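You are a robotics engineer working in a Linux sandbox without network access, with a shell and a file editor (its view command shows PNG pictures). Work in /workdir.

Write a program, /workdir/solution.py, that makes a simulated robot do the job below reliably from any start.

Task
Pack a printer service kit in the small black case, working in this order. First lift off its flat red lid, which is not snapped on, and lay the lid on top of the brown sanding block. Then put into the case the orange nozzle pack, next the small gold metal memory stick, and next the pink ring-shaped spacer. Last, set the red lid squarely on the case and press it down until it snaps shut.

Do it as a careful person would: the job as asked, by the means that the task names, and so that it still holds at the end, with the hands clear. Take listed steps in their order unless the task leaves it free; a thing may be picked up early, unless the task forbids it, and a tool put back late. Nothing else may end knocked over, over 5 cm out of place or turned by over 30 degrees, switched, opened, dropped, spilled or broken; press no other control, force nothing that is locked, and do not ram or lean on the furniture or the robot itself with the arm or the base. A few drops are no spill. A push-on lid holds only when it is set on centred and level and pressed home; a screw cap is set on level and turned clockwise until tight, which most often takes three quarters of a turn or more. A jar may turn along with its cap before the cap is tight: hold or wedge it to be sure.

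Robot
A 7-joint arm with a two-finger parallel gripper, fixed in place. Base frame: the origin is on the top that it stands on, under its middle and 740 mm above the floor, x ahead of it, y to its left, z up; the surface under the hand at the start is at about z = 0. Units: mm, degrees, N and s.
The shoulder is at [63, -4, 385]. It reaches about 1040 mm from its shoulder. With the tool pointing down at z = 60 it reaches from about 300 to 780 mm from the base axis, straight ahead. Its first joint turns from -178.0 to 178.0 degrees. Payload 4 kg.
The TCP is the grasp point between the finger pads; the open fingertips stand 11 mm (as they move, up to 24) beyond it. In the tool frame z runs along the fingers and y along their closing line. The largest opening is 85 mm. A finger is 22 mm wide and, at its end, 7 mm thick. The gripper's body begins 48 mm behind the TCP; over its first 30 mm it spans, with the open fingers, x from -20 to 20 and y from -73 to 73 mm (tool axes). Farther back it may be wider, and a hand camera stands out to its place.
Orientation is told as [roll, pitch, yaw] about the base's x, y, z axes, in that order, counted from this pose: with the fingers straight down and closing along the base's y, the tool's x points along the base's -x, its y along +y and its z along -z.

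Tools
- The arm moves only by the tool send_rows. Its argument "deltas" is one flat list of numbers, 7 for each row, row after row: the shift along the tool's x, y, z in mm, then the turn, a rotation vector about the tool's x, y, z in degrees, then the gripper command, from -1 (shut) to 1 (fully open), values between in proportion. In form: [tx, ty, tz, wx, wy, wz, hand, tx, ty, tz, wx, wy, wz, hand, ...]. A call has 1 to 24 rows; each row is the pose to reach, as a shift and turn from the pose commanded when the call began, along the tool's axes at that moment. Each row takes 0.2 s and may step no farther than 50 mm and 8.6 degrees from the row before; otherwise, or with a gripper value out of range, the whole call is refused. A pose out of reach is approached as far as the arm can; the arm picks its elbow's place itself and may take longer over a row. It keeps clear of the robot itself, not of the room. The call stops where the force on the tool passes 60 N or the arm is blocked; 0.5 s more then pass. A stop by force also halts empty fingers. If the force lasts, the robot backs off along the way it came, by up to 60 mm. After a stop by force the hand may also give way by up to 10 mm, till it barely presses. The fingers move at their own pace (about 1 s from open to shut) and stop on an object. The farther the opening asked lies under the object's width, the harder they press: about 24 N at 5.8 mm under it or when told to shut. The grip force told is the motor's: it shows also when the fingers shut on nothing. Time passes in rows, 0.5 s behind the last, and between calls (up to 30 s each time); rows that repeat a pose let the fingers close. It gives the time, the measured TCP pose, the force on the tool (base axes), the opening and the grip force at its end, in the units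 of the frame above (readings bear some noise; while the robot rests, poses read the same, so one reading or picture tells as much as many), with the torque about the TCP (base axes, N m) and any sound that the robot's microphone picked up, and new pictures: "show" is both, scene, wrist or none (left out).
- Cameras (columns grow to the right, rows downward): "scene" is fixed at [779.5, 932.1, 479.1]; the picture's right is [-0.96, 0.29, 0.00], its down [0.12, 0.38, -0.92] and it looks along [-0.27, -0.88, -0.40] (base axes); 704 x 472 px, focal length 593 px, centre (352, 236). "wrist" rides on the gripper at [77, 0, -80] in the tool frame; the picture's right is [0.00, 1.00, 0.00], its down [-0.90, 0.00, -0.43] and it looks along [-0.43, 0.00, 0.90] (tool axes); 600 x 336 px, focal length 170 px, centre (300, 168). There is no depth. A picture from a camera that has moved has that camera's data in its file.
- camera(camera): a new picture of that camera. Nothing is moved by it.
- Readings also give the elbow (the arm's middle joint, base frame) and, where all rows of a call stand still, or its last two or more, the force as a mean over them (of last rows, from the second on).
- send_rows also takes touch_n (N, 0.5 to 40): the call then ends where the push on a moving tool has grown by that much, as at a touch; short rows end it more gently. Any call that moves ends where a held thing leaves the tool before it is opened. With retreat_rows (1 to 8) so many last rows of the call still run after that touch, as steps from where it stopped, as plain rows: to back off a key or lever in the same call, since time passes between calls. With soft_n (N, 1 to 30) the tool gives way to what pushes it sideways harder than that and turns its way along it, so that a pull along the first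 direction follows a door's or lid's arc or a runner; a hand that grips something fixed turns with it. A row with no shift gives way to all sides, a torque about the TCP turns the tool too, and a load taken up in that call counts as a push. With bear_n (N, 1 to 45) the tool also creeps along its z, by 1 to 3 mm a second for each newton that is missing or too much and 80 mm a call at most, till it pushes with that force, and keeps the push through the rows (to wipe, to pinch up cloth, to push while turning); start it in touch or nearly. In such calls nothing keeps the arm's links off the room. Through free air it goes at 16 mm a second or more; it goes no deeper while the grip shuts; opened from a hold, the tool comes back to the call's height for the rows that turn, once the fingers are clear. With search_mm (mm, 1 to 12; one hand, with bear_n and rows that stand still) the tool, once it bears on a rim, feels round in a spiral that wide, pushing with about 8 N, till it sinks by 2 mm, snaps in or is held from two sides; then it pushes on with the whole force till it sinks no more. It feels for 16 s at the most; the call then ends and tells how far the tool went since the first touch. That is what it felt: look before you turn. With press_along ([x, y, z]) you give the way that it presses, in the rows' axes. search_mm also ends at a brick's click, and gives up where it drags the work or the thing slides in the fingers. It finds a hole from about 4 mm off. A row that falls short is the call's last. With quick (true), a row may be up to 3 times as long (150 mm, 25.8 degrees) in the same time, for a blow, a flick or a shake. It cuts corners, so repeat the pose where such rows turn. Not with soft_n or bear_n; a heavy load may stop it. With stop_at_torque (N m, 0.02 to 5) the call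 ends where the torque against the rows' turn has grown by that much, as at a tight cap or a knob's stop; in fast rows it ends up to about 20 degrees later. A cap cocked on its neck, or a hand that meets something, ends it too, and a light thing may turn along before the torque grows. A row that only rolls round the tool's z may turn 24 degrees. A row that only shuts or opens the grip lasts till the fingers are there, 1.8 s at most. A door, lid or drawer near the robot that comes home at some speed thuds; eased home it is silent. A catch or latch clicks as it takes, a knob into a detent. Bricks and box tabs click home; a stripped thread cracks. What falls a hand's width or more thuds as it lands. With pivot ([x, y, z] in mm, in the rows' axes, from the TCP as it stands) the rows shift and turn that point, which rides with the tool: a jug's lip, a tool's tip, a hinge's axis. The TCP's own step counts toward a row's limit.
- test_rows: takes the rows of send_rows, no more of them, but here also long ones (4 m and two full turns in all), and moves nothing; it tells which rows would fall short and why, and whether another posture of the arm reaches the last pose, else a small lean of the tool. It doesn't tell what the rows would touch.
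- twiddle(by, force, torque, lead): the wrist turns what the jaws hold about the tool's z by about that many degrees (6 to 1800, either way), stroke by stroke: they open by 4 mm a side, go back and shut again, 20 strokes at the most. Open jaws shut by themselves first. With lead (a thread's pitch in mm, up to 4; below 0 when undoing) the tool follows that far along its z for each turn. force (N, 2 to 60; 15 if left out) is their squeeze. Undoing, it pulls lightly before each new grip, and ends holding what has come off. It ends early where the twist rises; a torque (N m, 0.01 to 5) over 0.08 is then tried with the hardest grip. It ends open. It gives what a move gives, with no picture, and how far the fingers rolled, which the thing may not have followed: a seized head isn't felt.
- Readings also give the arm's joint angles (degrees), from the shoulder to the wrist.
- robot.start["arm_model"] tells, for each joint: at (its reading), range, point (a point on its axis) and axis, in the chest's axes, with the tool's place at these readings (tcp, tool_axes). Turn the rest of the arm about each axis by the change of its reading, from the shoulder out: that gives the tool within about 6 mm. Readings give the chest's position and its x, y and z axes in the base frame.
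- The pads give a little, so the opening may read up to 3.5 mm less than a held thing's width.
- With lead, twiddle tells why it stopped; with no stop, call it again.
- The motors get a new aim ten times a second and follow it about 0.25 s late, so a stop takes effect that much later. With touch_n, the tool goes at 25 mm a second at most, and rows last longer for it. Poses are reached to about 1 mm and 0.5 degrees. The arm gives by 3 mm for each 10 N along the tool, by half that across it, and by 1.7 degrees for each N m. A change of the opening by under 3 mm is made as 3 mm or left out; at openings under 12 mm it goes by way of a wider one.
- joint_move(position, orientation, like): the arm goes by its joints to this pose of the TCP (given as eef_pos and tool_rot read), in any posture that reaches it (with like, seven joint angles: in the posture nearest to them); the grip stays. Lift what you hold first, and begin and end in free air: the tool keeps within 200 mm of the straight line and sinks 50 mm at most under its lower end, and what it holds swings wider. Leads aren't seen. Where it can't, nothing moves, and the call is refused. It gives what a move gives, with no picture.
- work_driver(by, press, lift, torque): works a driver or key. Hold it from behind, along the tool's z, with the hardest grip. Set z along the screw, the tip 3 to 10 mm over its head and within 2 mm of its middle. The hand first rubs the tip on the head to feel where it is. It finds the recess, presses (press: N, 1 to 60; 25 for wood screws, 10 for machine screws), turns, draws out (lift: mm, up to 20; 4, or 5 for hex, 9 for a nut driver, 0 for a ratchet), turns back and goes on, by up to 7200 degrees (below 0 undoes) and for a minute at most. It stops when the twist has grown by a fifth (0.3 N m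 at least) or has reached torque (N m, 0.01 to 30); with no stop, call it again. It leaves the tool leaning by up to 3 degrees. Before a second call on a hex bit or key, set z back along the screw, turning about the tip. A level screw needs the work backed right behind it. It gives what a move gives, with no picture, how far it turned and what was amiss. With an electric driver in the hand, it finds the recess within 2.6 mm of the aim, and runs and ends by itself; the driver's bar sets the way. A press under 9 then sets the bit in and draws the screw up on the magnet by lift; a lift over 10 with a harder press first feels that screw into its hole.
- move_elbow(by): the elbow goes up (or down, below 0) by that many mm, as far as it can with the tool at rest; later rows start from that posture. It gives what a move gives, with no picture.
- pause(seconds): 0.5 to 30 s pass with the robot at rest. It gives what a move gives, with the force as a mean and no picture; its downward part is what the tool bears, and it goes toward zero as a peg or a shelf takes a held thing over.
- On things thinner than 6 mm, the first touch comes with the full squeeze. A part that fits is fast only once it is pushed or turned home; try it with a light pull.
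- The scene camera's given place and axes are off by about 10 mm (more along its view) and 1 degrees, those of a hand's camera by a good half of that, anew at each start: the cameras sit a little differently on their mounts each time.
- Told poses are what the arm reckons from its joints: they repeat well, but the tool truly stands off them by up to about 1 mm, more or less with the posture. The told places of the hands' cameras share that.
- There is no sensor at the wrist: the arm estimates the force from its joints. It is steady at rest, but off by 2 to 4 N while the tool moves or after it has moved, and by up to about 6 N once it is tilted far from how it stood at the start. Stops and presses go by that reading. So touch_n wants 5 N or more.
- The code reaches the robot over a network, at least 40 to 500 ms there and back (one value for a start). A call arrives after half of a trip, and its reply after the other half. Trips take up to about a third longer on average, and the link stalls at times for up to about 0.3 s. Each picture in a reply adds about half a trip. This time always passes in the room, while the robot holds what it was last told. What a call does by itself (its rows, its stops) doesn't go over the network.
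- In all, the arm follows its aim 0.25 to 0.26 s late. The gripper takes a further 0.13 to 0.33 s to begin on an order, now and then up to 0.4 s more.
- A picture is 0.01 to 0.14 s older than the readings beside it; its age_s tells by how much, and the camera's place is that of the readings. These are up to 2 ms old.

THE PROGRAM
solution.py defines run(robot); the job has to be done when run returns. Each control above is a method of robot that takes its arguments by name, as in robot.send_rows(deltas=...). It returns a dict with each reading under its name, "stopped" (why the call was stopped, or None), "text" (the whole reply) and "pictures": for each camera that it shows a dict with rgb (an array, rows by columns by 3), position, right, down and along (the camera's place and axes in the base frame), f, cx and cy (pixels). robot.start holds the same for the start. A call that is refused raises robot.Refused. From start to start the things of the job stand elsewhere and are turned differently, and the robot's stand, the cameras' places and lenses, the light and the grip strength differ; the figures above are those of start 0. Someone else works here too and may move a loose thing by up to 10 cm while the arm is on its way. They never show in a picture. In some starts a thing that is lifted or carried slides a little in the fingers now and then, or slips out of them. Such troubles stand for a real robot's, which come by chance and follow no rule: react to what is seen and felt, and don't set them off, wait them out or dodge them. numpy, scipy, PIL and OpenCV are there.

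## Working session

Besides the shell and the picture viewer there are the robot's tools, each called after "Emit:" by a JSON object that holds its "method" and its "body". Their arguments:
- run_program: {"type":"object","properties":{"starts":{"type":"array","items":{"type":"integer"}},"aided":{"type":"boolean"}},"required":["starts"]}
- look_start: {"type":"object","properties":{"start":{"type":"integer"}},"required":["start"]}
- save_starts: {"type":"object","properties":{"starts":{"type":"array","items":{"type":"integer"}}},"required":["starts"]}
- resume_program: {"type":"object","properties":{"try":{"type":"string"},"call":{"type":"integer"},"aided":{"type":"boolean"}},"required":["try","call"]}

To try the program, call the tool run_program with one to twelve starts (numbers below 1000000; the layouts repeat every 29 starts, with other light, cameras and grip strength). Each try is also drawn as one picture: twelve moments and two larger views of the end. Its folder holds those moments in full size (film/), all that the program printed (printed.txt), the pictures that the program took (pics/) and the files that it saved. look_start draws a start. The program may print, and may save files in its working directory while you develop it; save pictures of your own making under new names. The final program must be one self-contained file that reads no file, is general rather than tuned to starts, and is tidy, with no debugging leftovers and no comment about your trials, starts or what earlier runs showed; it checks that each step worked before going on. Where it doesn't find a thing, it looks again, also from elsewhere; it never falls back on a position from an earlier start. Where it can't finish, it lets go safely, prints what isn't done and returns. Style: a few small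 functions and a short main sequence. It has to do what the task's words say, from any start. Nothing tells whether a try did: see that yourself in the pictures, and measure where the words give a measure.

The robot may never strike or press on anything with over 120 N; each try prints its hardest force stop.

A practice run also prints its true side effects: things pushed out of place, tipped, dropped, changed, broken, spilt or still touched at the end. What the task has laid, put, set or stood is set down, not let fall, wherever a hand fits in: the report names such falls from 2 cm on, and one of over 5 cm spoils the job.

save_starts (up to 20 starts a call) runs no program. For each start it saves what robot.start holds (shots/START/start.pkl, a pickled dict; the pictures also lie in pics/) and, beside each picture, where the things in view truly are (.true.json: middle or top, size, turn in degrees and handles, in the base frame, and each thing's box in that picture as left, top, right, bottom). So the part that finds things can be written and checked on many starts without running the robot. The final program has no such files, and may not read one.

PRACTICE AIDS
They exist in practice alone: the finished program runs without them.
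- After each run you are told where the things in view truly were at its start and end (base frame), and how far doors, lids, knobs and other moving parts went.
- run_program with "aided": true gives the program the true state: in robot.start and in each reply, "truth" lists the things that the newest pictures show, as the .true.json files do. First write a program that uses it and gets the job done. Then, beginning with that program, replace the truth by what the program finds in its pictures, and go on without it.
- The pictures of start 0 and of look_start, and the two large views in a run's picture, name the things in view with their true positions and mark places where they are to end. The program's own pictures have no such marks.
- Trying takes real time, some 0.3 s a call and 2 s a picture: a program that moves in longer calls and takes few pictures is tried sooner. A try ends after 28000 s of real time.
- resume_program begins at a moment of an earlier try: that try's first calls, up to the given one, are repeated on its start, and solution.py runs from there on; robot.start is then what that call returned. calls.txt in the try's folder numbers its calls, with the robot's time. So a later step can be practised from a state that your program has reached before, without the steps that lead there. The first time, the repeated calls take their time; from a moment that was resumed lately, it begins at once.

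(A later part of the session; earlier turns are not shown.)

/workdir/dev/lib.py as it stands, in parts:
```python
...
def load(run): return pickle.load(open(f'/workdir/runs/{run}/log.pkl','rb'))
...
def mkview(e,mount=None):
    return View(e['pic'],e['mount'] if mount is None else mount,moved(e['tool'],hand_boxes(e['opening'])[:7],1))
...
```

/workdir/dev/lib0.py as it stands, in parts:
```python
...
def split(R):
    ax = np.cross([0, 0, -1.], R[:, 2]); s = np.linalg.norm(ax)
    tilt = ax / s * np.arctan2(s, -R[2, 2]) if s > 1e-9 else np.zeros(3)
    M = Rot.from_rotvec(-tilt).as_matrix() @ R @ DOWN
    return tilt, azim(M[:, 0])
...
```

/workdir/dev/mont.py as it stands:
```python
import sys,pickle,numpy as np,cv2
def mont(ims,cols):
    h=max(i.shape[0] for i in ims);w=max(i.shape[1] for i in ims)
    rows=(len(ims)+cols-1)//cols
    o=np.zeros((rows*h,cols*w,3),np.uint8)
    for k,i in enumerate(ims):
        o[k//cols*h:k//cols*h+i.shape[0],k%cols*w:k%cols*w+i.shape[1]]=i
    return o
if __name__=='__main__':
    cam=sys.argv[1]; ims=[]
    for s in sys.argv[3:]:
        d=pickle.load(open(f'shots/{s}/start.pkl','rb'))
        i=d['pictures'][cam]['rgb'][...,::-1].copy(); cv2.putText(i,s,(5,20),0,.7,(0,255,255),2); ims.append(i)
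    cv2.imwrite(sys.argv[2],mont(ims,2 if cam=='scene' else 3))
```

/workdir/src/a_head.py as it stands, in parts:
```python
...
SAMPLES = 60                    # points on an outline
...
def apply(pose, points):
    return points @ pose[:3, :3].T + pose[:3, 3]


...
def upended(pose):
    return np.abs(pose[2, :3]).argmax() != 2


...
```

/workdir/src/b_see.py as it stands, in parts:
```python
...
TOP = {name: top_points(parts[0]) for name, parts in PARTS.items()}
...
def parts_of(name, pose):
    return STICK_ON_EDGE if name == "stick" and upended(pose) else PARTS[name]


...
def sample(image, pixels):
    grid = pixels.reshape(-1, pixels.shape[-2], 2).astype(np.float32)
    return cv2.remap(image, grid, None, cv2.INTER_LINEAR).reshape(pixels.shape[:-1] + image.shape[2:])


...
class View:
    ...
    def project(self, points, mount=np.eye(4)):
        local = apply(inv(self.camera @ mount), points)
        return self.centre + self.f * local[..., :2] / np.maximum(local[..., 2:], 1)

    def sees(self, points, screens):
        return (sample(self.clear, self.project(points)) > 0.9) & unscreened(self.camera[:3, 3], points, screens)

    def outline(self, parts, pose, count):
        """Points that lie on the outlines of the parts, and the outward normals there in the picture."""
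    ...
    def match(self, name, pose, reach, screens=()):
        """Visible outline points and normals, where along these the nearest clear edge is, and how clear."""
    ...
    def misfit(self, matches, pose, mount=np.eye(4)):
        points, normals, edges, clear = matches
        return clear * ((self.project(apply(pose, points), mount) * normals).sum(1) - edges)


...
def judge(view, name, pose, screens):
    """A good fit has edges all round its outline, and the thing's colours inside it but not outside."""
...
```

```bash
cd /workdir; cat src/a_head.py
```

```text
"""Pack the printer service kit in the black case and snap its red lid shut.

Poses are 4x4 matrices in the base frame (mm). A thing's pose is that of its middle, with x along
its length. Things are found by their colours and measured by fitting their outlines to the edges
in the hand camera's pictures.
"""
from dataclasses import dataclass
from itertools import product

import cv2
import numpy as np
from numpy.linalg import inv, norm
from scipy.optimize import least_squares
from scipy.spatial.transform import Rotation

# A thing can lie on those listed before it.
SIZE = {"case": (110, 60, 60), "block": (110, 62, 30), "lid": (112, 62, 12),
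        "pack": (80, 40, 18), "stick": (50, 16, 6), "spacer": (22, 22, 20)}
WALL, FLOOR, RIM = 3, 4, 60     # of the case
IN_OR_ON_CASE = {"lid": [RIM], "pack": [FLOOR, RIM], "stick": [FLOOR], "spacer": [FLOOR]}
PACK_PITCH = 52                 # the fingers don't fit in beside the pack, so it goes in nose first

SHOULDER, UPPER_ARM, FOREARM, HAND = (60, 0, 385), 421, 314, 310
LEFTMOST = 55                   # searches begin no farther left, where the robot's post is in the elbow's way
OPEN = 85
CLEAR = 85                      # hand and load travel above this height
TOUCH = 6                       # N

FAINT = 0.03                    # edges weaker than this are noise or shadows
SAMPLES = 60                    # points on an outline
LIKELY, SURE, CERTAIN = 0.35, 0.5, 0.75     # scores of a fit
# How far a fit may shift (mm) and turn (degrees) a thing that lies flat, lies anyhow or is held.
FLAT, FREE, HELD = np.array([(30, 30, 0, 0, 0, 30), (30, 30, 10, 10, 10, 30), (2, 2, 0.3, 0.3, 0.3, 3)])
# Where the hand searches from: swing from the bench's middle, distance from the base, roll and lean.
LOOKOUTS = [(0, 480, 0, 25), (0, 380, 0, 0), (22, 480, 70, 25), (0, 700, 0, 25), (22, 380, 45, 25),
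            (15, 640, 90, 40), (-18, 480, -70, 25), (-18, 380, -45, 25), (-15, 640, -90, 40)]
# The other ways in which a thing can stand or lean once it has been dropped, as turns from lying flat.
STANCES = {"lid": [(0, 18, 0), (0, 38, 0), (32, 0, 0), (62, 0, 0), (90, 0, 0)],
           "pack": [(90, 0, 0), (0, 90, 0), (0, 25, 0), (0, 52, 0)],
           "stick": [(90, 0, 0)], "spacer": [(90, 0, 0)]}
# Tilts from which a thing settles flat when it is let go.
SETTLING = [(0, 0, 0), (45, 0, 0), (-45, 0, 0)] + [(0, side * tilt, 0) for tilt in (25, 45, 65, 75) for side in (-1, 1)]


class Retry(Exception):
    """A step went wrong and has to be begun anew."""


class GiveUp(Exception):
    """The job can't be finished."""


# ---------------------------------------------------------------- geometry

def shift(x=0.0, y=0.0, z=0.0):
    pose = np.eye(4)
    pose[:3, 3] = x, y, z
    return pose


def turn(x=0.0, y=0.0, z=0.0):
    """The turn by a rotation vector in degrees."""
    pose = np.eye(4)
    pose[:3, :3] = cv2.Rodrigues(np.radians([x, y, z]))[0]
    return pose


def nudge(numbers):
    return shift(*numbers[:3]) @ turn(*numbers[3:])


def apply(pose, points):
    return points @ pose[:3, :3].T + pose[:3, 3]


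def wrap(angle, period=360):
    return (angle + period / 2) % period - period / 2


def bearing(vector):
    return np.degrees(np.arctan2(vector[1], vector[0]))


def rotation_vector(pose):
    return Rotation.from_matrix(pose[:3, :3]).as_rotvec(degrees=True)


def tilt_to(direction):
    """The rotation vector that tilts straight down to that direction."""
    axis = np.cross((0, 0, -1), direction)
    return axis / max(norm(axis), 1e-9) * np.degrees(np.arctan2(norm(axis), -direction[2]))


def close(a, b, distance, angle):
    return norm(a[:3, 3] - b[:3, 3]) < distance and norm(rotation_vector(inv(a) @ b)) < angle


def lowest(pose, size):
    return pose[2, 3] - np.abs(pose[2, :3]) @ size / 2


def highest(pose, size):
    return 2 * pose[2, 3] - lowest(pose, size)


def upended(pose):
    return np.abs(pose[2, :3]).argmax() != 2


def upright(name, pose):
    """The thing's pose and size with its axes renamed, so that z points up and x along the longer side."""
    up = np.abs(pose[2, :3]).argmax()
    order = [*np.delete(range(3), up), up]
    frame = pose[:, order + [3]] * (1, 1, np.sign(pose[2, up]), 1)
    frame[:3, 1] = np.cross(frame[:3, 2], frame[:3, 0])
    return frame, np.take(SIZE[name], order)


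def resting(name, pose, z):
    return shift(z=z - lowest(pose, SIZE[name])) @ pose


def lying_flat(name, pose, z):
    return resting(name, shift(*pose[:3, 3]) @ turn(z=bearing(pose[:, 0])), z)


def box(x, y, z):
    """A box, as pose and size, from its spans along the axes."""
    spans = np.array([x, y, z], float)
    return shift(*spans.mean(1)), np.abs(spans[:, 1] - spans[:, 0])


def moved(pose, boxes, margin=0):
    return [(pose @ place, np.add(size, 2 * margin)) for place, size in boxes]


def solid(name, pose):
    """The thing as boxes; the case is its four walls."""
    if name != "case":
        return [(pose, SIZE[name])]
    x, y, z = np.array(SIZE[name]) / 2
    return moved(pose, [box((side * x, side * (x - WALL)), (-y, y), (-z, z)) for side in (-1, 1)]
                 + [box((-x, x), (side * y, side * (y - WALL)), (-z, z)) for side in (-1, 1)])


def gap(boxes, others):
    """Least room between two sets of boxes, by separating axes; negative if they overlap."""
    (a, size_a), (b, size_b) = (map(np.array, zip(*group)) for group in (boxes, others))
    axes_a, axes_b = np.broadcast_arrays(a[:, None, :3, :3].swapaxes(2, 3), b[None, :, :3, :3].swapaxes(2, 3))
    crossed = np.cross(axes_a[:, :, :, None], axes_b[:, :, None]).reshape(len(a), len(b), 9, 3)
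    axes = np.concatenate([axes_a, axes_b, crossed / np.maximum(norm(crossed, axis=3, keepdims=True), 1e-6)], 2)
    between = np.abs(np.einsum("abki,abi->abk", axes, a[:, None, :3, 3] - b[None, :, :3, 3]))
    half_a = np.einsum("abkj,aj->abk", np.abs(axes @ axes_a.swapaxes(2, 3)), size_a / 2)
    half_b = np.einsum("abkj,bj->abk", np.abs(axes @ axes_b.swapaxes(2, 3)), size_b / 2)
    return np.where(norm(axes, axis=3) > 0.5, between - half_a - half_b, -np.inf).max(2).min()


# ---------------------------------------------------------------- the arm

def pointing_down(heading=0.0, lean=0.0):
    """Tool turn with the camera on the side of heading and the fingertips leaning that way."""
    return turn(z=heading) @ turn(y=-lean) @ turn(x=180)


def fingertip(opening):
    """How far the fingertips stand beyond the TCP; they swing on 57.5 mm links."""
    return np.sqrt(57.5 ** 2 - (opening / 2 - 5.5) ** 2) - 33


def hand_boxes(opening):
    """The hand in the tool frame: two fingertips, two fingers, two knuckles, links, wrist and camera."""
    tip, half, links = fingertip(opening), opening / 2, 62 + opening / 7
    fingers = [box((-wide, wide), (side * half, side * (half + thick)), (tip - end, tip - start))
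               for wide, thick, start, end in ((11, 7, 0, 6.5), (11, 13.5, 6.5, 39), (20, 32, 39, 66))
               for side in (-1, 1)]
    return fingers + [box((-20, 20), (-links, links), (-100, -48)),
                      box((-58, 42), (-42, 42), (-300, -72)),
                      box((40, 100), (-20, 20), (-150, -68))]


def tool_at(joints):
    a, b, c, d, e, f, g = joints
    elbow = shift(*SHOULDER) @ turn(z=a) @ turn(y=b) @ turn(z=-c) @ shift(z=UPPER_ARM)
    return elbow @ turn(y=d) @ shift(z=FOREARM) @ turn(z=-e) @ turn(y=f) @ turn(z=180 - g) @ shift(z=HAND)


def posture(tool, like=np.zeros(7)):
    """The joint angles for a tool pose, with the elbow straight up and the wrist as near as may be to like."""
    wrist = apply(tool, np.array([0, 0, -HAND])) - SHOULDER
    bend = np.arccos(np.clip((wrist @ wrist - UPPER_ARM ** 2 - FOREARM ** 2) / (2 * UPPER_ARM * FOREARM), -1, 1))
    pitch = np.arccos(wrist[2] / norm(wrist)) - np.arctan2(FOREARM * np.sin(bend), UPPER_ARM + FOREARM * np.cos(bend))
    swing, pitch, bend = bearing(wrist), np.degrees(pitch), np.degrees(bend)
    rest = turn(y=-pitch - bend) @ turn(z=-swing) @ tool
    side = wrap(bearing(rest[:, 2]) + like[4], 180) - like[4]
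    rest = turn(z=-side) @ rest
    flex = np.degrees(np.arctan2(rest[0, 2], rest[2, 2]))
    return np.array([swing, pitch, 0, bend, -side, flex, wrap(180 - bearing((turn(y=-flex) @ rest)[:, 0]))])


def strain(tool):
    """How near a tool pose takes the joints to their limits and the post; infinite if it is out of reach."""
    joints = posture(tool)
    bend, _, flex, roll = np.abs(joints[3:])
    if not 22 < bend < 142 or flex > 110 or roll > 160:
        return np.inf
    return (max(0, joints[0] - 88) / 4 + max(0, 42 - bend, bend - 136) / 7 + max(0, 12 - flex) / 12
            + roll / 200 + max(0, roll - 115) / 15)


class Arm:
    """Moves to poses in the base frame and keeps the newest readings."""

    def __init__(self, robot):
        self.robot = robot
        self.opening = OPEN
        self.asked = OPEN       # the opening last asked for
        self.load = None        # name of the held thing and its pose in the tool frame
        self.taken_at = None
        self.dropped = set()
        self.blocked = 0        # how often the arm has run into something
        self.snapped = False
        self.note(robot.start)

    def note(self, reply):
        """Keep the readings; True if something stopped the tool."""
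        closed_by = self.opening - reply["grip_width"]
        self.opening, self.joints = reply["grip_width"], np.array(reply["joint angles"])
        self.tool = shift(*reply["eef_pos"])
        self.tool[:3, :3] = Rotation.from_euler("xyz", reply["tool_rot"], degrees=True).as_matrix() * (-1, 1, -1)
        self.snapped |= "snap" in str(reply.get("heard"))
        if self.load and (self.opening < 3 or closed_by > 14 or "left the tool" in str(reply["stopped"])):
            name, self.load = self.load[0], None
            self.dropped.add(name)
            raise Retry(f"the {name} slipped out")
        return bool(reply["stopped"])

    def move(self, goal, step=20, rows=2, **options):
        """Go in a straight line; True if something stopped the tool."""
        change = inv(self.tool) @ goal
        numbers = np.r_[change[:3, 3], rotation_vector(change)]
        rows = int(np.clip(np.ceil(max(norm(numbers[:3]) / step, norm(numbers[3:]) / 5)), rows, 24))
        deltas = [[*numbers * (k + 1) / rows, 2 * self.asked / OPEN - 1] for k in range(rows)]
        return self.note(self.robot.send_rows(deltas=np.ravel(deltas).tolist(), **options))

    def feel(self, goal):
        """Move gently; True if the tool touched something. The force reading can jump, so an early touch is tested."""
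        touched = self.move(goal, step=4, touch_n=TOUCH)
        return touched and (close(self.tool, goal, 12, 10) or self.move(goal, step=4, touch_n=TOUCH))

    def grip(self, opening):
        self.asked = min(opening, OPEN)
        self.move(self.tool)

    def headroom(self, tool):
        parts = hand_boxes(self.opening) + (solid(*self.load) if self.load else [])
        return min(lowest(*part) for part in moved(tool, parts)) - CLEAR

    def above(self, tool):
        """The pose straight over this one in which hand and load clear everything on the bench."""
        return shift(z=max(0, -self.headroom(tool))) @ tool

    def rise(self, extra=0):
        goal = shift(z=extra) @ self.above(self.tool)
        if not close(self.tool, goal, 3, 1) and self.move(goal, step=15):
            raise Retry("the hand was stopped on its way up")

    def swing(self, tool, joints, halvings=4):
        """Go by the joints, so that the elbow stays up.

        A way is halved if it is long or sags, or if it flips the wrist or swings wide with a load.
        """
        way = np.linspace(self.joints, joints, 9)
        halfway, turns = self.above(tool_at(way[4])), np.abs(joints - self.joints)
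        awkward = turns[:6].max() > 60 or min(self.headroom(tool_at(j)) for j in way) < -7
        if self.load:
            inward = (((self.tool + tool) / 2 - halfway) @ self.load[1])[:2, 3]
            awkward |= joints[5] * self.joints[5] < 0 and turns.max() > 32
            if strain(shift(*inward) @ halfway) < np.inf:
                halfway, awkward = shift(*inward) @ halfway, awkward or norm(inward) > 30
        if halvings and awkward:
            self.swing(halfway, posture(halfway, way[4]), halvings - 1)
            return self.swing(tool, joints, halvings - 1)
        angles = Rotation.from_matrix(tool[:3, :3] * (-1, 1, -1)).as_euler("xyz", degrees=True)
        try:
            stopped = self.note(self.robot.joint_move(position=tool[:3, 3].tolist(), orientation=angles.tolist(),
                                                      like=joints.tolist()))
        except self.robot.Refused:
            stopped = self.move(tool)
        if stopped:
            self.blocked += 1
            self.rise(50)
            raise (Retry if self.blocked < 3 else GiveUp)("the hand was stopped on its way")

    def travel(self, goal):
        """Go over the things on the bench to the pose above goal."""
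        self.rise()
        self.swing(self.above(goal), posture(self.above(goal)))
```

```bash
cd /workdir; cat src/d_plan.py src/e_job.py; cat dev/debug.py; ls /tmp/set | wc -l
```

```text
# ---------------------------------------------------------------- choosing grips and places

@dataclass
class Grip:
    thing: np.ndarray       # the thing's pose, its axes named to suit the grip
    tool: np.ndarray
    width: float            # between the fingers when they hold it
    opening: float          # to come down with
    cost: float


def grips_at(thing, tips, width, cost):
    """A wide and a narrow grip that end with the middle of the fingertips at that pose."""
    tool = tips @ shift(z=-fingertip(width))
    return [Grip(thing, tool, width, min(OPEN, width + spare), cost + extra) for spare, extra in ((20, 0), (8, 1))]


def plain_grips(name, pose, headings, leans, offsets=(0,)):
    """Grips from above: across the thing at headings 0 and 180, else along it. Offsets are shares of its size."""
    frame, (*sides, height) = upright(name, pose)
    for heading, lean, offset in product(headings, leans, offsets):
        lengthwise, slope = heading % 180 == 90, np.sin(np.radians(lean))
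        length, width = sides[::-1] if lengthwise else sides
        tip = shift(offset * length + 8 * slope, 0, max(1, height - 13) - height / 2 + 11 * abs(slope))
        if width < OPEN:
            yield from grips_at(pose, frame @ turn(z=heading) @ tip @ pointing_down(0, lean), width,
                                2 * lengthwise + 5 * abs(offset) + abs(lean) / 25)


def tail_grips(pack):
    """Grips on the pack's tail that leave the fingertips just over the rim when its nose is on the case's floor."""
    length, width, height = SIZE["pack"]
    pitch = np.radians(PACK_PITCH)
    for yaw, lean, heading in product((0, 180), (50, 42, 34, 26, 18, 10, 0), (0, 180)):
        slope, thing = np.radians(lean), pack @ turn(z=yaw)
        up = 2.5 + 22 * np.sin(slope)           # the fingertips' front corner, from the pack's underside
        back = (RIM + 1.5 - FLOOR - up * np.cos(pitch)) / np.sin(pitch)
        tip = shift(length / 2 - back - 11 * np.cos(slope), 0, up - 11 * np.sin(slope) - height / 2)
        yield from grips_at(thing, thing @ tip @ pointing_down(heading, -lean if heading else lean), width,
                            abs(lean - 42) / 12)


def packing_grips(name, pose):
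    """The grips that suit the job; there are none on a pack or stick that stands on edge."""
    if name == "spacer":
        yaws = bearing(pose[:, 2]) + np.array([90, 0]) if upended(pose) else range(0, 180, 20)
        return [grip for yaw in yaws
                for grip in plain_grips(name, shift(*pose[:3, 3]) @ turn(z=yaw), (0, 180), (0, -12, 12, 24, 36))]
    if upended(pose):
        return []
    if name == "pack":
        return tail_grips(pose)
    leans = (0, -8, 8, -16, 16, 28) if name == "lid" else (0, -15, 15, -26, 26)
    return plain_grips(name, pose, (0, 180), leans, (0, -0.2, 0.2))


def any_grips(name, pose):
    """Grips from all sides; the more the hand leans, the nearer to its end it takes the thing."""
    return [grip for lean in range(-60, 61, 10)
            for grip in plain_grips(name, pose, range(0, 360, 90), [lean], [-lean / 200])]


def places_for(bench, name, support):
    """Poses in which the thing may be set down, each with a cost."""
    length, _, height = SIZE[name]
    if support == "block":
        spots = [(shift(x, y) @ turn(z=yaw), np.hypot(x, y) / 5 + yaw % 180 / 60)
                 for x, y, yaw in product((0, -12, 12), (0, -7, 7, -14, 14), (0, 90, 180, 270))]
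        levels = [SIZE["block"][2]]
    elif name == "lid":
        spots, levels = [(turn(z=yaw), 0) for yaw in (0, 180)], [RIM]
    elif name == "pack":                        # its nose so far forward that it has room to settle flat
        pitch = np.radians(PACK_PITCH)
        x = SIZE["case"][0] / 2 - WALL - 4 - (length * np.cos(pitch) + height * np.sin(pitch)) / 2
        spots, levels = [(turn(z=yaw) @ shift(x) @ turn(y=PACK_PITCH), 0) for yaw in (0, 180)], [FLOOR]
    else:                                       # on either half of the pack, or else on what lies there
        spots = [(shift(x, y) @ turn(z=yaw), (20 - abs(x)) / 5 + abs(y) / 5) for x, y, yaw
                 in product((-20, -17, 17, 20), (0, -5, 5, -10, 10), range(0, 360, 180 if name == "stick" else 90))]
        levels = [FLOOR + SIZE["pack"][2] + extra for extra in (0, 6, 12)]
    return [(resting(name, bench.poses[support] @ spot, z), cost + 2 * (z - levels[0]))
            for (spot, cost), z in product(spots, levels)]


def crowding(boxes, others):
    room = gap(boxes, others) if others else np.inf
    return np.inf if room < -2 else max(0, 4 - room) ** 2 / 3 + 20 * (room < 1)


def hand_cost(bench, tool, opening, others, margin=0):
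    """How near the hand comes to the table and to other things.

    A hand that leans far brings the arm down, which is safe only over the open bench and away from the base.
    """
    hand, wrist = moved(tool, hand_boxes(opening), margin), apply(tool, np.array([0, 0, -HAND]))
    heights = [lowest(*part) + margin for part in hand[4:]]
    if min(heights) < 15:
        return np.inf
    astray = max(0, abs(wrap(bearing(wrist) - bearing(bench.middle()))) - 25) + max(0, 340 - norm(wrist[:2])) / 4
    return (max(0, norm(tilt_to(tool[:3, 2])) - 35) * astray / 50 + max(0, 50 - min(heights[3:])) / 10
            + crowding(hand, others))


def taking_cost(bench, name, grip):
    """How well the open hand fits in round the thing, and the fingers close on nothing else."""
    beside = bench.beside(name, grip.thing)
    repeats = sum(close(grip.tool, old.tool, 8, 15) and grip.opening == old.opening for old in bench.tried)
    return (grip.cost + strain(grip.tool) + strain(shift(z=CLEAR) @ grip.tool) + 2 * repeats
            + hand_cost(bench, grip.tool, grip.opening, beside, margin=1 + min(4, 2 * bench.bumps))
            + crowding(moved(grip.tool, hand_boxes(grip.width)[:4]), beside))


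def best_place(bench, name, places, held, width, turning=0):
    """Cost, tool pose and resulting pose for the best way to set down a thing that is held so.

    Any way for which the hand has to turn from how it stands costs turning more.
    """
    best = np.inf, None, None
    for place, cost in sorted(places, key=lambda option: option[1]):
        if cost >= best[0]:
            break
        z, beside = lowest(place, SIZE[name]), bench.beside(name, place)
        options = [(place, cost)]
        if name in ("stick", "spacer"):         # these may also be set down on an edge, with the tool upright
            tilt = tilt_to((place @ inv(held))[:3, 2])
            tipped = shift(*place[:3, 3]) @ turn(*-tilt) @ shift(*-place[:3, 3]) @ place
            options.append((resting(name, tipped, z), cost + 0.2 + (norm(tilt) / 12) ** 2))
        for thing, total in options:
            tool = thing @ inv(held)
            total += strain(tool) + strain(shift(z=60) @ tool) + turning * (not close(tool, bench.arm.tool, np.inf, 30))
            if total < best[0]:
                total += hand_cost(bench, tool, width + 5.5, beside) + crowding(solid(name, thing), beside)
            if total < best[0]:
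                best = total, tool, lying_flat(name, place, z)
    return best


def best_grip(bench, name, grips, places):
    """The grip that best allows both taking the thing and setting it down; None if there is none."""
    best, known = (np.inf, None), {}
    costs = [(taking_cost(bench, name, grip) - 0.7 * close(grip.tool, bench.arm.tool, 130, 12), grip) for grip in grips]
    for cost, grip in sorted(costs, key=lambda option: option[0]):
        if cost >= best[0]:
            break
        held = inv(grip.tool) @ grip.thing
        key = tuple(held.round(1).flat)
        if key not in known:
            known[key] = best_place(bench, name, places, held, grip.width)[0]
        if cost + known[key] < best[0]:
            best = cost + known[key], grip
    return best[1]


def best_press(bench, name):
    """The best tool pose that has the shut fingertips on the thing's top, in the middle if there is room."""
    (frame, size), beside = upright(name, bench.poses[name]), bench.beside(name, bench.poses[name])
    options = []
    for (x, y), lean, heading in product(((0, 0), (0, 0.35), (0, -0.35), (0.35, 0), (-0.35, 0)),
                                         (0, -10, 10, -25, 25), range(0, 360, 90)):
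        tool = (shift(*apply(frame, size * (x, y, 0.5))) @ pointing_down(bearing(frame[:, 0]) + heading, lean)
                @ shift(z=-fingertip(0)))
        cost = 40 * np.hypot(x, y) + lean ** 2 / 66 - close(tool, bench.arm.tool, 130, 45)
        options.append((cost + strain(tool) + min(100, hand_cost(bench, tool, 0, beside)), tool))
    return min(options, key=lambda option: option[0])[1]


# ---------------------------------------------------------------- taking and setting down

def take(arm, bench, name, grips, places):
    """Take the thing with a grip that lets it be set down on one of the places; False if there is no such grip."""
    if arm.snapped:
        raise GiveUp("the lid has snapped shut too early")
    for looks in range(3):
        grip = best_grip(bench, name, grips(name, bench.poses[name]), places)
        if grip is None:
            return False
        arm.grip(grip.opening)
        hover = arm.above(shift(z=50) @ grip.tool)
        if looks and close(arm.tool, hover, 15, 12):
            break
        arm.travel(hover)
        if looks < 2:
            bench.look()
            if not bench.locate(name):
                raise Retry(f"the {name} has moved")
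    bench.tried.append(grip)
    bench.taken.add(name)
    arm.move(hover)
    if arm.feel(grip.tool) and arm.tool[2, 3] > grip.tool[2, 3] + 7:
        bench.bumps += 1
        raise Retry(f"the fingers met something beside the {name}")
    held = inv(arm.tool) @ grip.thing
    arm.grip(0)
    if not -5 < arm.opening - grip.width < 1.6:
        raise Retry(f"the fingers missed the {name}")
    arm.load, arm.taken_at = (name, shift(y=-held[1, 3]) @ held), arm.tool
    del bench.poses[name]
    bench.bumps = 0
    arm.rise(30 if name == "pack" else 10)      # the pack overhangs the fingers and may swing down
    return True


def lower(arm, goal):
    """Bring the load straight down; True if it comes to rest there."""
    arm.move(arm.above(goal))
    if arm.load[0] == "pack":       # no deeper, or the fingertips could get wedged in the case
        arm.feel(goal)
    elif not any(arm.feel(shift(z=-deeper) @ goal) for deeper in (7, 18)):      # a tilted load turns before it is felt
        return False
    return arm.tool[2, 3] < goal[2, 3] + 8


def let_go(arm):
    arm.load = None
    arm.grip(arm.opening + 6)


def put_back(arm):
    arm.travel(arm.taken_at)
    lower(arm, arm.taken_at)
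    let_go(arm)
    arm.rise(30)


def set_down(arm, bench, support):
    """Look at the load and its support from the side and from above, then set it down."""
    name = arm.load[0]
    for aside in (100, 0, 0, 0):
        _, goal, pose = best_place(bench, name, places_for(bench, name, support), arm.load[1], arm.opening,
                                   turning=0 if aside else 25)
        if goal is None:
            put_back(arm)
            raise Retry(f"the {name} can't be set down as it is held")
        if not aside and close(arm.tool, arm.above(goal), 10, 8):
            if not lower(arm, goal):
                raise Retry(f"the {name} didn't come to rest where it should")
            let_go(arm)
            bench.poses[name] = pose
            arm.move(arm.above(shift(z=55) @ arm.tool), step=10)
            return
        views = [goal @ shift(y=side * aside) for side in (-1, 1)]
        arm.travel(min(views, key=lambda tool: strain(arm.above(tool)) + norm(tool[:2, 3] - bench.middle()) / 200))
        bench.look()
        bench.check_load()
        if aside:
            bench.locate(support)
        else:
            bench.spot(support)         # from here the load may hide it, unless it was moved
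    raise Retry(f"the {support} doesn't stay put")


def lay_out(arm, bench, name, flip=0):
    """Move a thing that can't be used as it lies to a free spot, to settle flat there; False if no grip allows it."""
    places = [(resting(name, spot @ turn(z=yaw) @ turn(*tilt) @ turn(x=flip), 0), cost + norm(tilt) / 10)
              for (spot, cost), yaw, tilt in product(bench.free_spots(), range(0, 360, 30), SETTLING)]
    if not take(arm, bench, name, any_grips, places):
        return False
    _, goal, _ = best_place(bench, name, places, arm.load[1], arm.opening)
    if goal is None:
        put_back(arm)
        raise Retry(f"the {name} can't be laid out as it is held")
    arm.travel(goal)
    if not lower(arm, goal) and arm.tool[2, 3] > goal[2, 3]:
        raise Retry(f"something is in the way of the {name}")
    let_go(arm)
    arm.move(arm.tool @ shift(z=-20), step=5)
    arm.rise()
    return True


def touch_top(arm, bench, name):
    """Bring the shut fingertips down on the thing."""
    tool = best_press(bench, name)
    if strain(tool) == np.inf:
        raise GiveUp(f"the {name} is out of reach")
    arm.grip(0)
    arm.travel(shift(z=20) @ tool)
    if not arm.feel(shift(z=-5) @ tool) or arm.tool[2, 3] > tool[2, 3] + 7:
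        del bench.poses[name]
        raise Retry(f"the {name} wasn't felt where it was seen")


def drag(arm, bench, name):
    """Draw a thing that no grip fits on away from what hems it in."""
    touch_top(arm, bench, name)
    pose = bench.poses.pop(name)
    others = bench.beside(name, pose)
    steps = [shift(*45 * turn(z=heading)[:2, 0]) for heading in range(0, 360, 20)]
    step = max(steps, key=lambda step: min(gap(solid(name, step @ pose), others), 25) - strain(step @ arm.tool)
               - norm((step @ pose)[:2, 3] - bench.middle()) / 20)
    bench.taken.add(name)
    arm.move(step @ arm.tool, step=4, bear_n=TOUCH)
    arm.rise(60)


# ---------------------------------------------------------------- the steps of the job

def survey(arm, bench):
    arm.travel(shift(*bench.middle(), 260) @ pointing_down(bearing(bench.middle()), 10))
    bench.look()
    if "case" not in bench.poses:
        bench.calibrate()
    for name in SIZE:
        if name not in bench.poses:
            bench.locate(name)


def in_place(bench, name, support):
    pose = bench.poses[name]
    if name != "lid":
        return support in bench.under(name) and highest(pose, SIZE[name]) < RIM
    leeway = (3, 3) if support == "case" else (10, 15)
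    return any(close(pose, place, *leeway) for place, _ in places_for(bench, name, support))


def carry(arm, bench, name, support):
    if not arm.load:
        if name not in bench.poses:
            bench.locate(name)
            for other in ("case", "block"):     # it may have pushed them as it fell or was dragged
                if norm((bench.poses[other] - bench.poses[name])[:2, 3]) < 130:
                    bench.spot(other)
        if name != "lid" and in_place(bench, name, support):
            return
        if not take(arm, bench, name, packing_grips, places_for(bench, name, support)):
            if not lay_out(arm, bench, name):
                drag(arm, bench, name)
            raise Retry(f"the {name} had to be moved first")
    set_down(arm, bench, support)
    bench.look()
    if name != "lid":
        bench.spot(support)
    bench.locate(name)
    if not (in_place(bench, name, support) or arm.snapped):
        raise Retry(f"the {name} isn't in its place")


def close_case(arm, bench):
    """Set the lid on and press its middle with the shut fingers, harder and harder until it is heard to snap."""
    if arm.snapped:
        bench.locate("lid")
    else:
        carry(arm, bench, "lid", "case")
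    touch_top(arm, bench, "lid")
    for force in (20, 30, 40):
        arm.move(arm.tool, rows=6, bear_n=force)
        if arm.snapped:
            break
    arm.rise(80)
    arm.grip(OPEN)
    bench.look()
    bench.locate("lid")
    if not arm.snapped:
        if "lid" in arm.dropped:        # it may have landed upside down, and its two faces look alike
            lay_out(arm, bench, "lid", flip=180)
        raise Retry("the lid didn't snap shut")


def persist(arm, bench, step, *arguments):
    """Do a step, beginning it anew when it goes wrong."""
    for _ in range(20):
        try:
            arm.rise()
            return step(arm, bench, *arguments)
        except (Retry, arm.robot.Refused) as trouble:
            print(f"Trying again: {trouble}.")
            if not arm.load:
                arm.grip(arm.opening + 8)
    raise GiveUp("it kept going wrong")


def stand_clear(arm):
    """Put back what is held and lift the hand away, as far as that can be done."""
    try:
        if arm.load:
            put_back(arm)
        arm.rise(80)
    except (Retry, GiveUp, arm.robot.Refused) as trouble:
        print(f"The hand couldn't be cleared: {trouble}.")


STEPS = [("find the things", survey),
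         ("lay the lid on the sanding block", carry, "lid", "block"),
         ("put the nozzle pack into the case", carry, "pack", "case"),
         ("put the memory stick into the case", carry, "stick", "case"),
         ("put the spacer into the case", carry, "spacer", "case"),
         ("snap the lid shut on the case", close_case)]


def run(robot):
    arm = Arm(robot)
    bench = Bench(arm)
    for number, (_, *step) in enumerate(STEPS):
        try:
            persist(arm, bench, *step)
        except GiveUp as reason:
            stand_clear(arm)
            print(f"Stopped: {reason}. Not done: {'; '.join(later[0] for later in STEPS[number:])}.")
            return


import pickle, traceback, time as _time
NAMES={'fuse case lid':'lid','fuse case':'case','sanding block':'block','nozzle pack':'pack','metal memory stick':'stick','pink printed spacer':'spacer'}
LOG=[]; EV=[]; ST={'t':0,'truth':{}}
def say(*a, show=True):
    s=f"{ST['t']:.0f} "+' '.join(str(x) for x in a); EV.append(s)
    if show: print(s)
class Guard:
    def __init__(s, robot, budget):
        s.robot, s.budget, s.start, s.Refused = robot, budget, robot.start, robot.Refused
    def __getattr__(s, name):
        def call(**kw):
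            s.budget -= 1
            if s.budget < 0: raise SystemError('call budget')
            try: r = getattr(s.robot, name)(**kw)
            except s.Refused as e: say('REFUSED', name, str(e)[:150], np.round(ST['arm'].joints), np.round(kw.get('like', 0))); raise
            ST['t'] = r.get('time', ST['t'])
            if name != 'camera': EV.append(f"{ST['t']:.0f} #{900-s.budget} {name} {r['eef_pos']} {np.round(r['joint angles']).astype(int).tolist()} w{r['grip_width']}/{r['grasp_force']} F{r['ft_force']} {r['stopped']} {r.get('heard')}")
            if r.get('heard') and 'snap' not in str(r['heard']): say('heard', r['heard'])
            if 'out of reach' in r['text']: say('reach', r['text'].split('out of reach')[1][:80], r['joint angles'])
            if name == 'camera':
                seen = {NAMES[t['name']]: t for t in r.get('truth', []) if t['name'] in NAMES}; ST['truth'].update(seen); arm = ST['arm']; b = ST['bench']
                LOG.append(dict(tag=kw['camera'], t=ST['t'], pic=r['pictures'][kw['camera']], tool=arm.tool.copy(), opening=arm.opening, load=arm.load, seen=seen, truth=dict(ST['truth']), poses=dict(b.poses), mount=b.mount))
                EV.append(f"pic {len(LOG)-1} {kw['camera']}")
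            return r
        return call
def wrapfn(owner, name, after):
    f = getattr(owner, name) if not isinstance(owner, dict) else owner[name]
    def g(*a, **k):
        r = f(*a, **k); after(r, *a, **k); return r
    if isinstance(owner, dict): owner[name] = g
    else: setattr(owner, name, g)
def err(name, pose):
    t = LOG[-1]['seen'].get(name)
    return (pose[:3, 3] - t['centre']).round(1).tolist() if t else pose[:3, 3].round().tolist()
wrapfn(Bench, '__init__', lambda r, b, arm: ST.update(bench=b, arm=arm))
wrapfn(Bench, 'best_fit', lambda f, b, n, near: say('fit', n, round(f.score, 2), err(n, f.pose), 'moved', round(norm((f.pose - near)[:3, 3])), show=False))
wrapfn(Bench, 'confirm', lambda ok, b, n, p, roll: say('confirm', n, p[:3, 3].round(), ok, 'pic', len(LOG) - 1, show=not ok))
wrapfn(Bench, 'spot', lambda ok, b, n: ok or say('not spotted', n, 'pic', len(LOG) - 1, show=False))
wrapfn(Bench, 'calibrate', lambda r, b: say('mount', b.mount[:3, 3].round(1), show=False))
wrapfn(Bench, 'check_load', lambda r, b: say('load', b.arm.load[0], b.arm.load[1][:3, 3].round(1), err(b.arm.load[0], b.arm.tool @ b.arm.load[1]), show=False))
wrapfn(globals(), 'best_grip', lambda g, b, n, *a: say('grip', n, g and (g.width, g.opening, round(g.cost, 1), g.tool[:3, 3].round(), round(norm(tilt_to(g.tool[:3, 2])))), show=False))
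_ri = Retry.__init__
def _init(s, *a): say('RETRY', *a); _ri(s, *a)
Retry.__init__ = _init
_run = run
def run(robot):
    t = _time.process_time()
    try: _run(Guard(robot, 900)); print('end', round(ST['t']), 'snapped', ST['arm'].snapped, 'cpu', round(_time.process_time() - t))
    except Exception: print(traceback.format_exc()[-700:])
    finally: pickle.dump(LOG, open('log.pkl', 'wb')); open('events.txt', 'w').write('\n'.join(EV))
wrapfn(globals(), 'lay_out', lambda ok, a, b, n, **k: say('LAID', n, ok, a.tool[:3, 3].round(), a.joints.round()))
wrapfn(globals(), 'drag', lambda p, a, b, n: say('DRAGGED', n))
97
```

```bash
cd /workdir; cat > dev/feat.py <<'EOF'
"""per-item raw features of the set -> /tmp/feat.pkl"""
import sys; sys.path.insert(0,'/workdir/dev')
from lib import *
import multiprocessing
def work(f):
    run=f.split('/')[-1][:-4]; out=[]
    for k,e,items in pickle.load(open(f,'rb')):
        v=mkview(e)
        for it in items:
            it=dict(it,run=run,k=k)
            if 'pose' in it:
                name,pose,screens=it['name'],it['pose'],it.pop('screens')
                m=points,normals,_,clear=v.match(name,pose,1.5,screens)
                it['score']=judge(v,name,pose,screens).score
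                it['n']=len(points)
                if len(points)>=15:
                    it['support']=clear/(1+(v.misfit(m,pose)/np.maximum(clear,1e-6))**4)
                    px=v.project(apply(pose,points))
                    it['prof']=np.array([sample(v.masks[name],px+s*normals) for s in (-4,-3,-2,-1,0,1,2,3,4)])
                    top=apply(pose,TOP[name]); ins=sample(v.masks[name],v.project(top))[v.sees(top,screens)]
                    it['inside']=ins.mean() if len(ins) else 0
                    rim,nn=v.outline(parts_of(name,pose)[:1],pose,SAMPLES); rim=v.project(apply(pose,rim))
                    it['outside']=sample(v.masks[name],rim+3*nn).mean()
                    it['size']=np.ptp(rim,axis=0).max()
                    it['up']=upended(pose)
            out.append(it)
    return out
if __name__=='__main__':
    with multiprocessing.Pool(2) as P: R=sum(P.map(work,sorted(glob.glob('/tmp/set/*.pkl')),1),[])
    pickle.dump(R,open('/tmp/feat.pkl','wb')); print(len(R))
EOF
time OMP_NUM_THREADS=1 python3 dev/feat.py
cat > /tmp/ev.py <<'EOF'
import pickle,numpy as np
R=pickle.load(open('/tmp/feat.pkl','rb'))
for name in ('lid','block','pack','stick','spacer'):
    P=[r for r in R if r['name']==name and 'proposed' in r]
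    print(name,'proposals',len(P),'zero',sum(r['proposed']==0 for r in P),'<.35',sum(r['proposed']<.35 for r in P),'<.5',sum(r['proposed']<.5 for r in P))
    for lo,hi in ((0,230),(230,330),(330,480)):
        T=np.array([r['score'] for r in R if r['name']==name and r.get('true') is True and lo<r['d']<=hi])
        F=np.array([r['score']*r['open'] for r in R if r['name']==name and r.get('true') is False and lo<r['d']<=hi])
        F0=np.array([r['score'] for r in R if r['name']==name and r.get('true') is False and lo<r['d']<=hi])
        print('  ',lo,hi,'true',len(T),np.percentile(T,[0,2,10,50]).round(2) if len(T) else '','false',len(F),np.sort(F0)[-4:].round(2),'x open',np.sort(F)[-4:].round(2))
EOF
python3 /tmp/ev.py
```

```text
6809
lid proposals 75 zero 33 <.35 33 <.5 33
   0 230 true 530 [0.   0.66 0.81 0.95] false 10 [0.8  0.92 0.93 0.98] x open [0.8  0.92 0.93 0.98]
   230 330 true 554 [0.   0.34 0.8  0.96] false 30 [0.99 0.99 0.99 0.99] x open [0.99 0.99 0.99 0.99]
   330 480 true 1 [0. 0. 0. 0.] false 38 [0.82 0.88 0.89 0.99] x open [0.82 0.88 0.89 0.99]
block proposals 101 zero 0 <.35 0 <.5 0
   0 230 true 234 [0.49 0.53 0.64 0.85] false 1 [0.12] x open [0.12]
   230 330 true 404 [0.32 0.59 0.71 0.91] false 18 [0.18 0.19 0.19 0.32] x open [0.15 0.16 0.16 0.16]
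   330 480 true 43 [0.53 0.58 0.72 0.91] false 65 [0.3  0.33 0.36 0.41] x open [0.28 0.3  0.3  0.31]
pack proposals 132 zero 0 <.35 0 <.5 0
   0 230 true 293 [0.43 0.57 0.73 0.89] false 30 [0.43 0.45 0.46 0.47] x open [0.43 0.45 0.46 0.47]
   230 330 true 284 [0.4  0.51 0.68 0.89] false 54 [0.58 0.63 0.65 0.8 ] x open [0.53 0.55 0.57 0.58]
   330 480 true 35 [0.68 0.7  0.77 0.87] false 287 [0.81 0.86 0.87 0.9 ] x open [0.67 0.68 0.73 0.73]
stick proposals 155 zero 3 <.35 3 <.5 11
   0 230 true 263 [0.46 0.51 0.62 0.75] false 144 [0.31 0.34 0.35 0.37] x open [0.31 0.34 0.35 0.37]
   230 330 true 434 [0.31 0.48 0.57 0.72] false 228 [0.38 0.42 0.44 0.45] x open [0.36 0.36 0.38 0.45]
   330 480 true 64 [0.3  0.44 0.52 0.66] false 653 [0.57 0.58 0.59 0.61] x open [0.52 0.53 0.54 0.58]
spacer proposals 121 zero 0 <.35 0 <.5 1
   0 230 true 231 [0.22 0.6  0.73 0.92] false 0 [] x open []
   230 330 true 418 [0.54 0.63 0.79 0.96] false 25 [0.28 0.28 0.36 0.37] x open [0.27 0.28 0.28 0.36]
   330 480 true 62 [0.42 0.59 0.79 0.97] false 99 [0.35 0.49 0.51 0.83] x open [0.32 0.33 0.33 0.53]
real	2m29.514s
user	4m46.081s
sys	0m6.948s
```

```bash
cd /workdir; cat > /tmp/ev2.py <<'EOF'
import pickle,numpy as np
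R=pickle.load(open('/tmp/feat.pkl','rb'))
print([(r['run'],r['k'],round(r['d'])) for r in R if r['name']=='lid' and r.get('proposed',1)==0])
print([(r['run'],r['k'],round(r['d']),round(r['score'],2),r['pose'][:3,3].round()) for r in R if r['name']=='lid' and r.get('true') is False and r['score']>.8][:20])
print([(r['run'],r['k'],round(r['d']),round(r['proposed'],2)) for r in R if r['name']=='stick' and r.get('proposed',1)<.5])
EOF
python3 /tmp/ev2.py
```

```text
[('020_start17', 15, 391), ('020_start21', 25, 386), ('022_start1', 37, 307), ('022_start6', 35, 336), ('022_start6', 43, 186), ('024_start26', 18, 331), ('024_start26', 23, 306), ('024_start5', 15, 421), ('024_start5', 19, 367), ('024_start7', 20, 356), ('025_start10', 16, 368), ('025_start2', 21, 146), ('025_start28', 27, 313), ('025_start8', 20, 255), ('025_start8', 32, 333), ('030_start33', 18, 404), ('030_start33', 23, 328), ('030_start39', 21, 287), ('030_start39', 34, 205), ('031_start31', 16, 278), ('031_start31', 25, 322), ('031_start32', 25, 214), ('031_start32', 33, 256), ('032_start38', 18, 359), ('032_start38', 23, 405), ('032_start46', 15, 390), ('032_start46', 24, 325), ('036_start42', 17, 265), ('036_start42', 22, 342), ('036_start45', 15, 261), ('036_start45', 18, 329), ('036_start48', 25, 343), ('036_start50', 24, 344)]
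[('020_start17', 15, 320, np.float64(0.83), array([376., 237.,  67.])), ('020_start17', 20, 316, np.float64(0.95), array([378., 233.,  67.])), ('020_start21', 25, 249, np.float64(0.93), array([449., 361.,  67.])), ('024_start26', 23, 253, np.float64(0.92), array([554., 220.,  67.])), ('024_start5', 19, 298, np.float64(0.98), array([378., 245.,  67.])), ('024_start7', 16, 336, np.float64(0.99), array([530., 206.,  67.])), ('024_start7', 20, 297, np.float64(0.94), array([533., 205.,  67.])), ('025_start10', 13, 310, np.float64(0.99), array([425., 225.,  67.])), ('025_start10', 16, 288, np.float64(0.99), array([424., 226.,  67.])), ('025_start10', 21, 198, np.float64(0.92), array([425., 226.,  67.])), ('030_start33', 18, 359, np.float64(0.88), array([ 418., -106.,   67.])), ('030_start33', 23, 325, np.float64(0.93), array([ 416., -106.,   67.])), ('030_start37', 15, 292, np.float64(0.97), array([ 247., -525.,   67.])), ('030_start37', 23, 287, np.float64(0.97), array([ 247., -526.,   67.])), ('031_start31', 16, 207, np.float64(0.93), array([388., 208.,  67.])), ('032_start38', 18, 299, np.float64(0.95), array([575., 199.,  67.])), ('032_start38', 23, 276, np.float64(0.98), array([575., 199.,  67.])), ('036_start40', 17, 262, np.float64(0.99), array([408., 158.,  67.])), ('036_start40', 22, 343, np.float64(0.89), array([407., 157.,  67.])), ('036_start45', 23, 297, np.float64(0.99), array([448., 347.,  67.]))]
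[('025_start3', 18, 324, np.float64(0.5)), ('025_start8', 20, 211, 0), ('026_start92', 17, 418, np.float64(0.43)), ('026_start95', 20, 208, 0), ('027_start106', 17, 364, np.float64(0.49)), ('027_start129', 12, 416, np.float64(0.45)), ('030_start35', 13, 439, np.float64(0.45)), ('031_start32', 25, 329, np.float64(0.47)), ('032_start46', 24, 430, np.float64(0.48)), ('038_start211', 14, 464, 0), ('038_start211', 22, 466, np.float64(0.5))]
```

```bash
cd /workdir; cat > /tmp/ev3.py <<'EOF'
import pickle,numpy as np
R=[r for r in pickle.load(open('/tmp/feat.pkl','rb')) if 'support' in r and not r['up']]
def base(r,sup,wk=0.3,win=9):
    weakest=np.convolve(np.r_[sup,sup],np.ones(win)/win,'valid').min()
    col=1.35*r['inside'] if r['name']=='block' else min(1,r['inside']/0.4)
    return ((1-wk)*sup.mean()+wk*weakest)*min(1,2*r['n']/60)*col*np.sqrt(1-r['outside'])
def step(r,w,a=2): return np.maximum(r['support'],w*r['prof'][4-a]*(1-r['prof'][4+a]))
V={'now':lambda r:base(r,r['support']),
 'step.8':lambda r:base(r,step(r,.8)),
 'step.6':lambda r:base(r,step(r,.6)),
 'step.8a1':lambda r:base(r,step(r,.8,1)),
 'win13':lambda r:base(r,r['support'],win=13),
 'win17':lambda r:base(r,r['support'],win=17),
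 'wk.15':lambda r:base(r,r['support'],wk=.15),
 'step.8win13':lambda r:base(r,step(r,.8),win=13),
}
for name in ('block','pack','stick','spacer'):
    print(name)
    for vn,f in V.items():
        s=f'  {vn:12s}'
        for lo,hi in ((0,230),(230,330),(330,480)):
            T=np.array([f(r) for r in R if r['name']==name and r['true'] and lo<r['d']<=hi])
            F=np.array([f(r)*r['open'] for r in R if r['name']==name and not r['true'] and lo<r['d']<=hi]+[0,0,0])
            s+=f" | T {np.percentile(T,[0,2,10,50]).round(2)} F {np.sort(F)[-3:].round(2)}"
        print(s)
EOF
python3 /tmp/ev3.py
```

```text
block
  now          | T [0.49 0.53 0.64 0.85] F [0.   0.   0.12] | T [0.32 0.59 0.71 0.91] F [0.16 0.16 0.16] | T [0.53 0.58 0.72 0.91] F [0.3  0.3  0.31]
  step.8       | T [0.51 0.57 0.8  1.06] F [0.   0.   0.12] | T [0.47 0.7  0.99 1.13] F [0.17 0.18 0.18] | T [0.71 0.86 0.94 1.13] F [0.31 0.32 0.33]
  step.6       | T [0.5  0.56 0.75 0.97] F [0.   0.   0.12] | T [0.45 0.69 0.89 1.03] F [0.16 0.17 0.17] | T [0.62 0.77 0.84 1.03] F [0.3  0.3  0.31]
  step.8a1     | T [0.49 0.55 0.69 0.98] F [0.   0.   0.12] | T [0.36 0.63 0.79 1.06] F [0.17 0.17 0.17] | T [0.67 0.71 0.86 1.05] F [0.3  0.3  0.31]
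  win13        | T [0.5  0.55 0.66 0.88] F [0.   0.   0.12] | T [0.33 0.6  0.73 0.93] F [0.16 0.17 0.17] | T [0.55 0.61 0.73 0.95] F [0.33 0.33 0.34]
  win17        | T [0.5  0.55 0.67 0.89] F [0.   0.   0.13] | T [0.33 0.63 0.75 0.95] F [0.17 0.17 0.18] | T [0.54 0.62 0.74 0.95] F [0.34 0.36 0.37]
  wk.15        | T [0.58 0.63 0.71 0.91] F [0.   0.   0.14] | T [0.37 0.68 0.78 0.97] F [0.19 0.19 0.2 ] | T [0.57 0.69 0.77 0.97] F [0.35 0.36 0.36]
  step.8win13  | T [0.52 0.58 0.81 1.07] F [0.   0.   0.12] | T [0.48 0.73 1.   1.13] F [0.18 0.18 0.19] | T [0.71 0.86 0.95 1.13] F [0.33 0.34 0.35]
pack
  now          | T [0.43 0.57 0.73 0.89] F [0.45 0.46 0.47] | T [0.4  0.51 0.68 0.89] F [0.55 0.57 0.58] | T [0.68 0.7  0.77 0.87] F [0.68 0.73 0.73]
  step.8       | T [0.49 0.69 0.81 0.9 ] F [0.52 0.53 0.54] | T [0.5  0.57 0.77 0.92] F [0.58 0.6  0.63] | T [0.81 0.81 0.83 0.91] F [0.76 0.76 0.77]
  step.6       | T [0.46 0.66 0.78 0.89] F [0.5  0.5  0.52] | T [0.5  0.56 0.73 0.9 ] F [0.58 0.58 0.58] | T [0.77 0.77 0.81 0.89] F [0.73 0.75 0.75]
  step.8a1     | T [0.45 0.62 0.78 0.9 ] F [0.48 0.48 0.5 ] | T [0.5  0.56 0.73 0.9 ] F [0.56 0.57 0.58] | T [0.78 0.78 0.81 0.89] F [0.73 0.73 0.74]
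  win13        | T [0.43 0.62 0.75 0.9 ] F [0.47 0.47 0.47] | T [0.4  0.53 0.71 0.9 ] F [0.57 0.57 0.63] | T [0.73 0.73 0.79 0.89] F [0.7  0.75 0.77]
  win17        | T [0.45 0.64 0.77 0.9 ] F [0.47 0.48 0.49] | T [0.4  0.55 0.72 0.91] F [0.57 0.61 0.67] | T [0.75 0.76 0.8  0.9 ] F [0.72 0.77 0.8 ]
  wk.15        | T [0.52 0.65 0.78 0.91] F [0.51 0.51 0.53] | T [0.45 0.58 0.74 0.91] F [0.58 0.61 0.65] | T [0.76 0.76 0.8  0.9 ] F [0.71 0.76 0.78]
  step.8win13  | T [0.51 0.72 0.82 0.91] F [0.53 0.53 0.57] | T [0.54 0.62 0.79 0.93] F [0.61 0.63 0.68] | T [0.82 0.83 0.85 0.92] F [0.78 0.78 0.79]
stick
  now          | T [0.46 0.51 0.62 0.75] F [0.34 0.35 0.37] | T [0.31 0.48 0.57 0.72] F [0.36 0.38 0.45] | T [0.3  0.44 0.52 0.66] F [0.53 0.54 0.58]
  step.8       | T [0.56 0.62 0.74 0.81] F [0.39 0.41 0.41] | T [0.34 0.61 0.72 0.8 ] F [0.44 0.48 0.49] | T [0.33 0.56 0.65 0.75] F [0.59 0.62 0.63]
  step.6       | T [0.55 0.6  0.71 0.79] F [0.36 0.4  0.4 ] | T [0.33 0.6  0.7  0.77] F [0.42 0.45 0.47] | T [0.32 0.55 0.62 0.73] F [0.57 0.59 0.6 ]
  step.8a1     | T [0.55 0.6  0.71 0.8 ] F [0.37 0.4  0.4 ] | T [0.33 0.59 0.69 0.79] F [0.41 0.45 0.46] | T [0.31 0.56 0.62 0.75] F [0.54 0.59 0.61]
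  win13        | T [0.52 0.57 0.65 0.76] F [0.35 0.39 0.4 ] | T [0.31 0.53 0.62 0.74] F [0.37 0.38 0.44] | T [0.34 0.49 0.56 0.68] F [0.54 0.56 0.6 ]
  win17        | T [0.53 0.59 0.67 0.78] F [0.35 0.4  0.42] | T [0.31 0.56 0.64 0.75] F [0.39 0.42 0.45] | T [0.36 0.51 0.59 0.7 ] F [0.56 0.6  0.6 ]
  wk.15        | T [0.55 0.59 0.68 0.79] F [0.39 0.41 0.43] | T [0.38 0.57 0.65 0.76] F [0.42 0.44 0.48] | T [0.37 0.53 0.6  0.71] F [0.58 0.58 0.62]
  step.8win13  | T [0.58 0.66 0.74 0.82] F [0.42 0.42 0.44] | T [0.35 0.63 0.74 0.82] F [0.47 0.5  0.53] | T [0.37 0.56 0.65 0.77] F [0.61 0.63 0.64]
spacer
  now          | T [0.22 0.6  0.73 0.92] F [0 0 0] | T [0.54 0.63 0.79 0.96] F [0.28 0.28 0.36] | T [0.42 0.59 0.79 0.97] F [0.33 0.33 0.53]
  step.8       | T [0.28 0.72 0.88 0.94] F [0 0 0] | T [0.55 0.87 0.91 0.96] F [0.29 0.3  0.41] | T [0.44 0.86 0.9  0.97] F [0.4  0.43 0.57]
  step.6       | T [0.26 0.72 0.82 0.93] F [0 0 0] | T [0.55 0.81 0.87 0.96] F [0.29 0.29 0.4 ] | T [0.43 0.81 0.85 0.97] F [0.38 0.4  0.55]
  step.8a1     | T [0.24 0.67 0.81 0.93] F [0 0 0] | T [0.54 0.8  0.87 0.96] F [0.28 0.28 0.39] | T [0.45 0.75 0.84 0.97] F [0.33 0.34 0.55]
  win13        | T [0.23 0.67 0.77 0.93] F [0 0 0] | T [0.56 0.68 0.83 0.96] F [0.27 0.3  0.4 ] | T [0.43 0.66 0.83 0.97] F [0.35 0.35 0.53]
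  win17        | T [0.24 0.71 0.8  0.93] F [0 0 0] | T [0.62 0.72 0.85 0.96] F [0.29 0.34 0.4 ] | T [0.43 0.7  0.85 0.97] F [0.37 0.38 0.54]
  wk.15        | T [0.25 0.68 0.79 0.94] F [0 0 0] | T [0.65 0.72 0.85 0.96] F [0.32 0.34 0.43] | T [0.43 0.69 0.84 0.97] F [0.37 0.37 0.54]
  step.8win13  | T [0.29 0.72 0.89 0.95] F [0 0 0] | T [0.61 0.88 0.92 0.97] F [0.31 0.33 0.45] | T [0.45 0.89 0.92 0.97] F [0.39 0.4  0.57]
```

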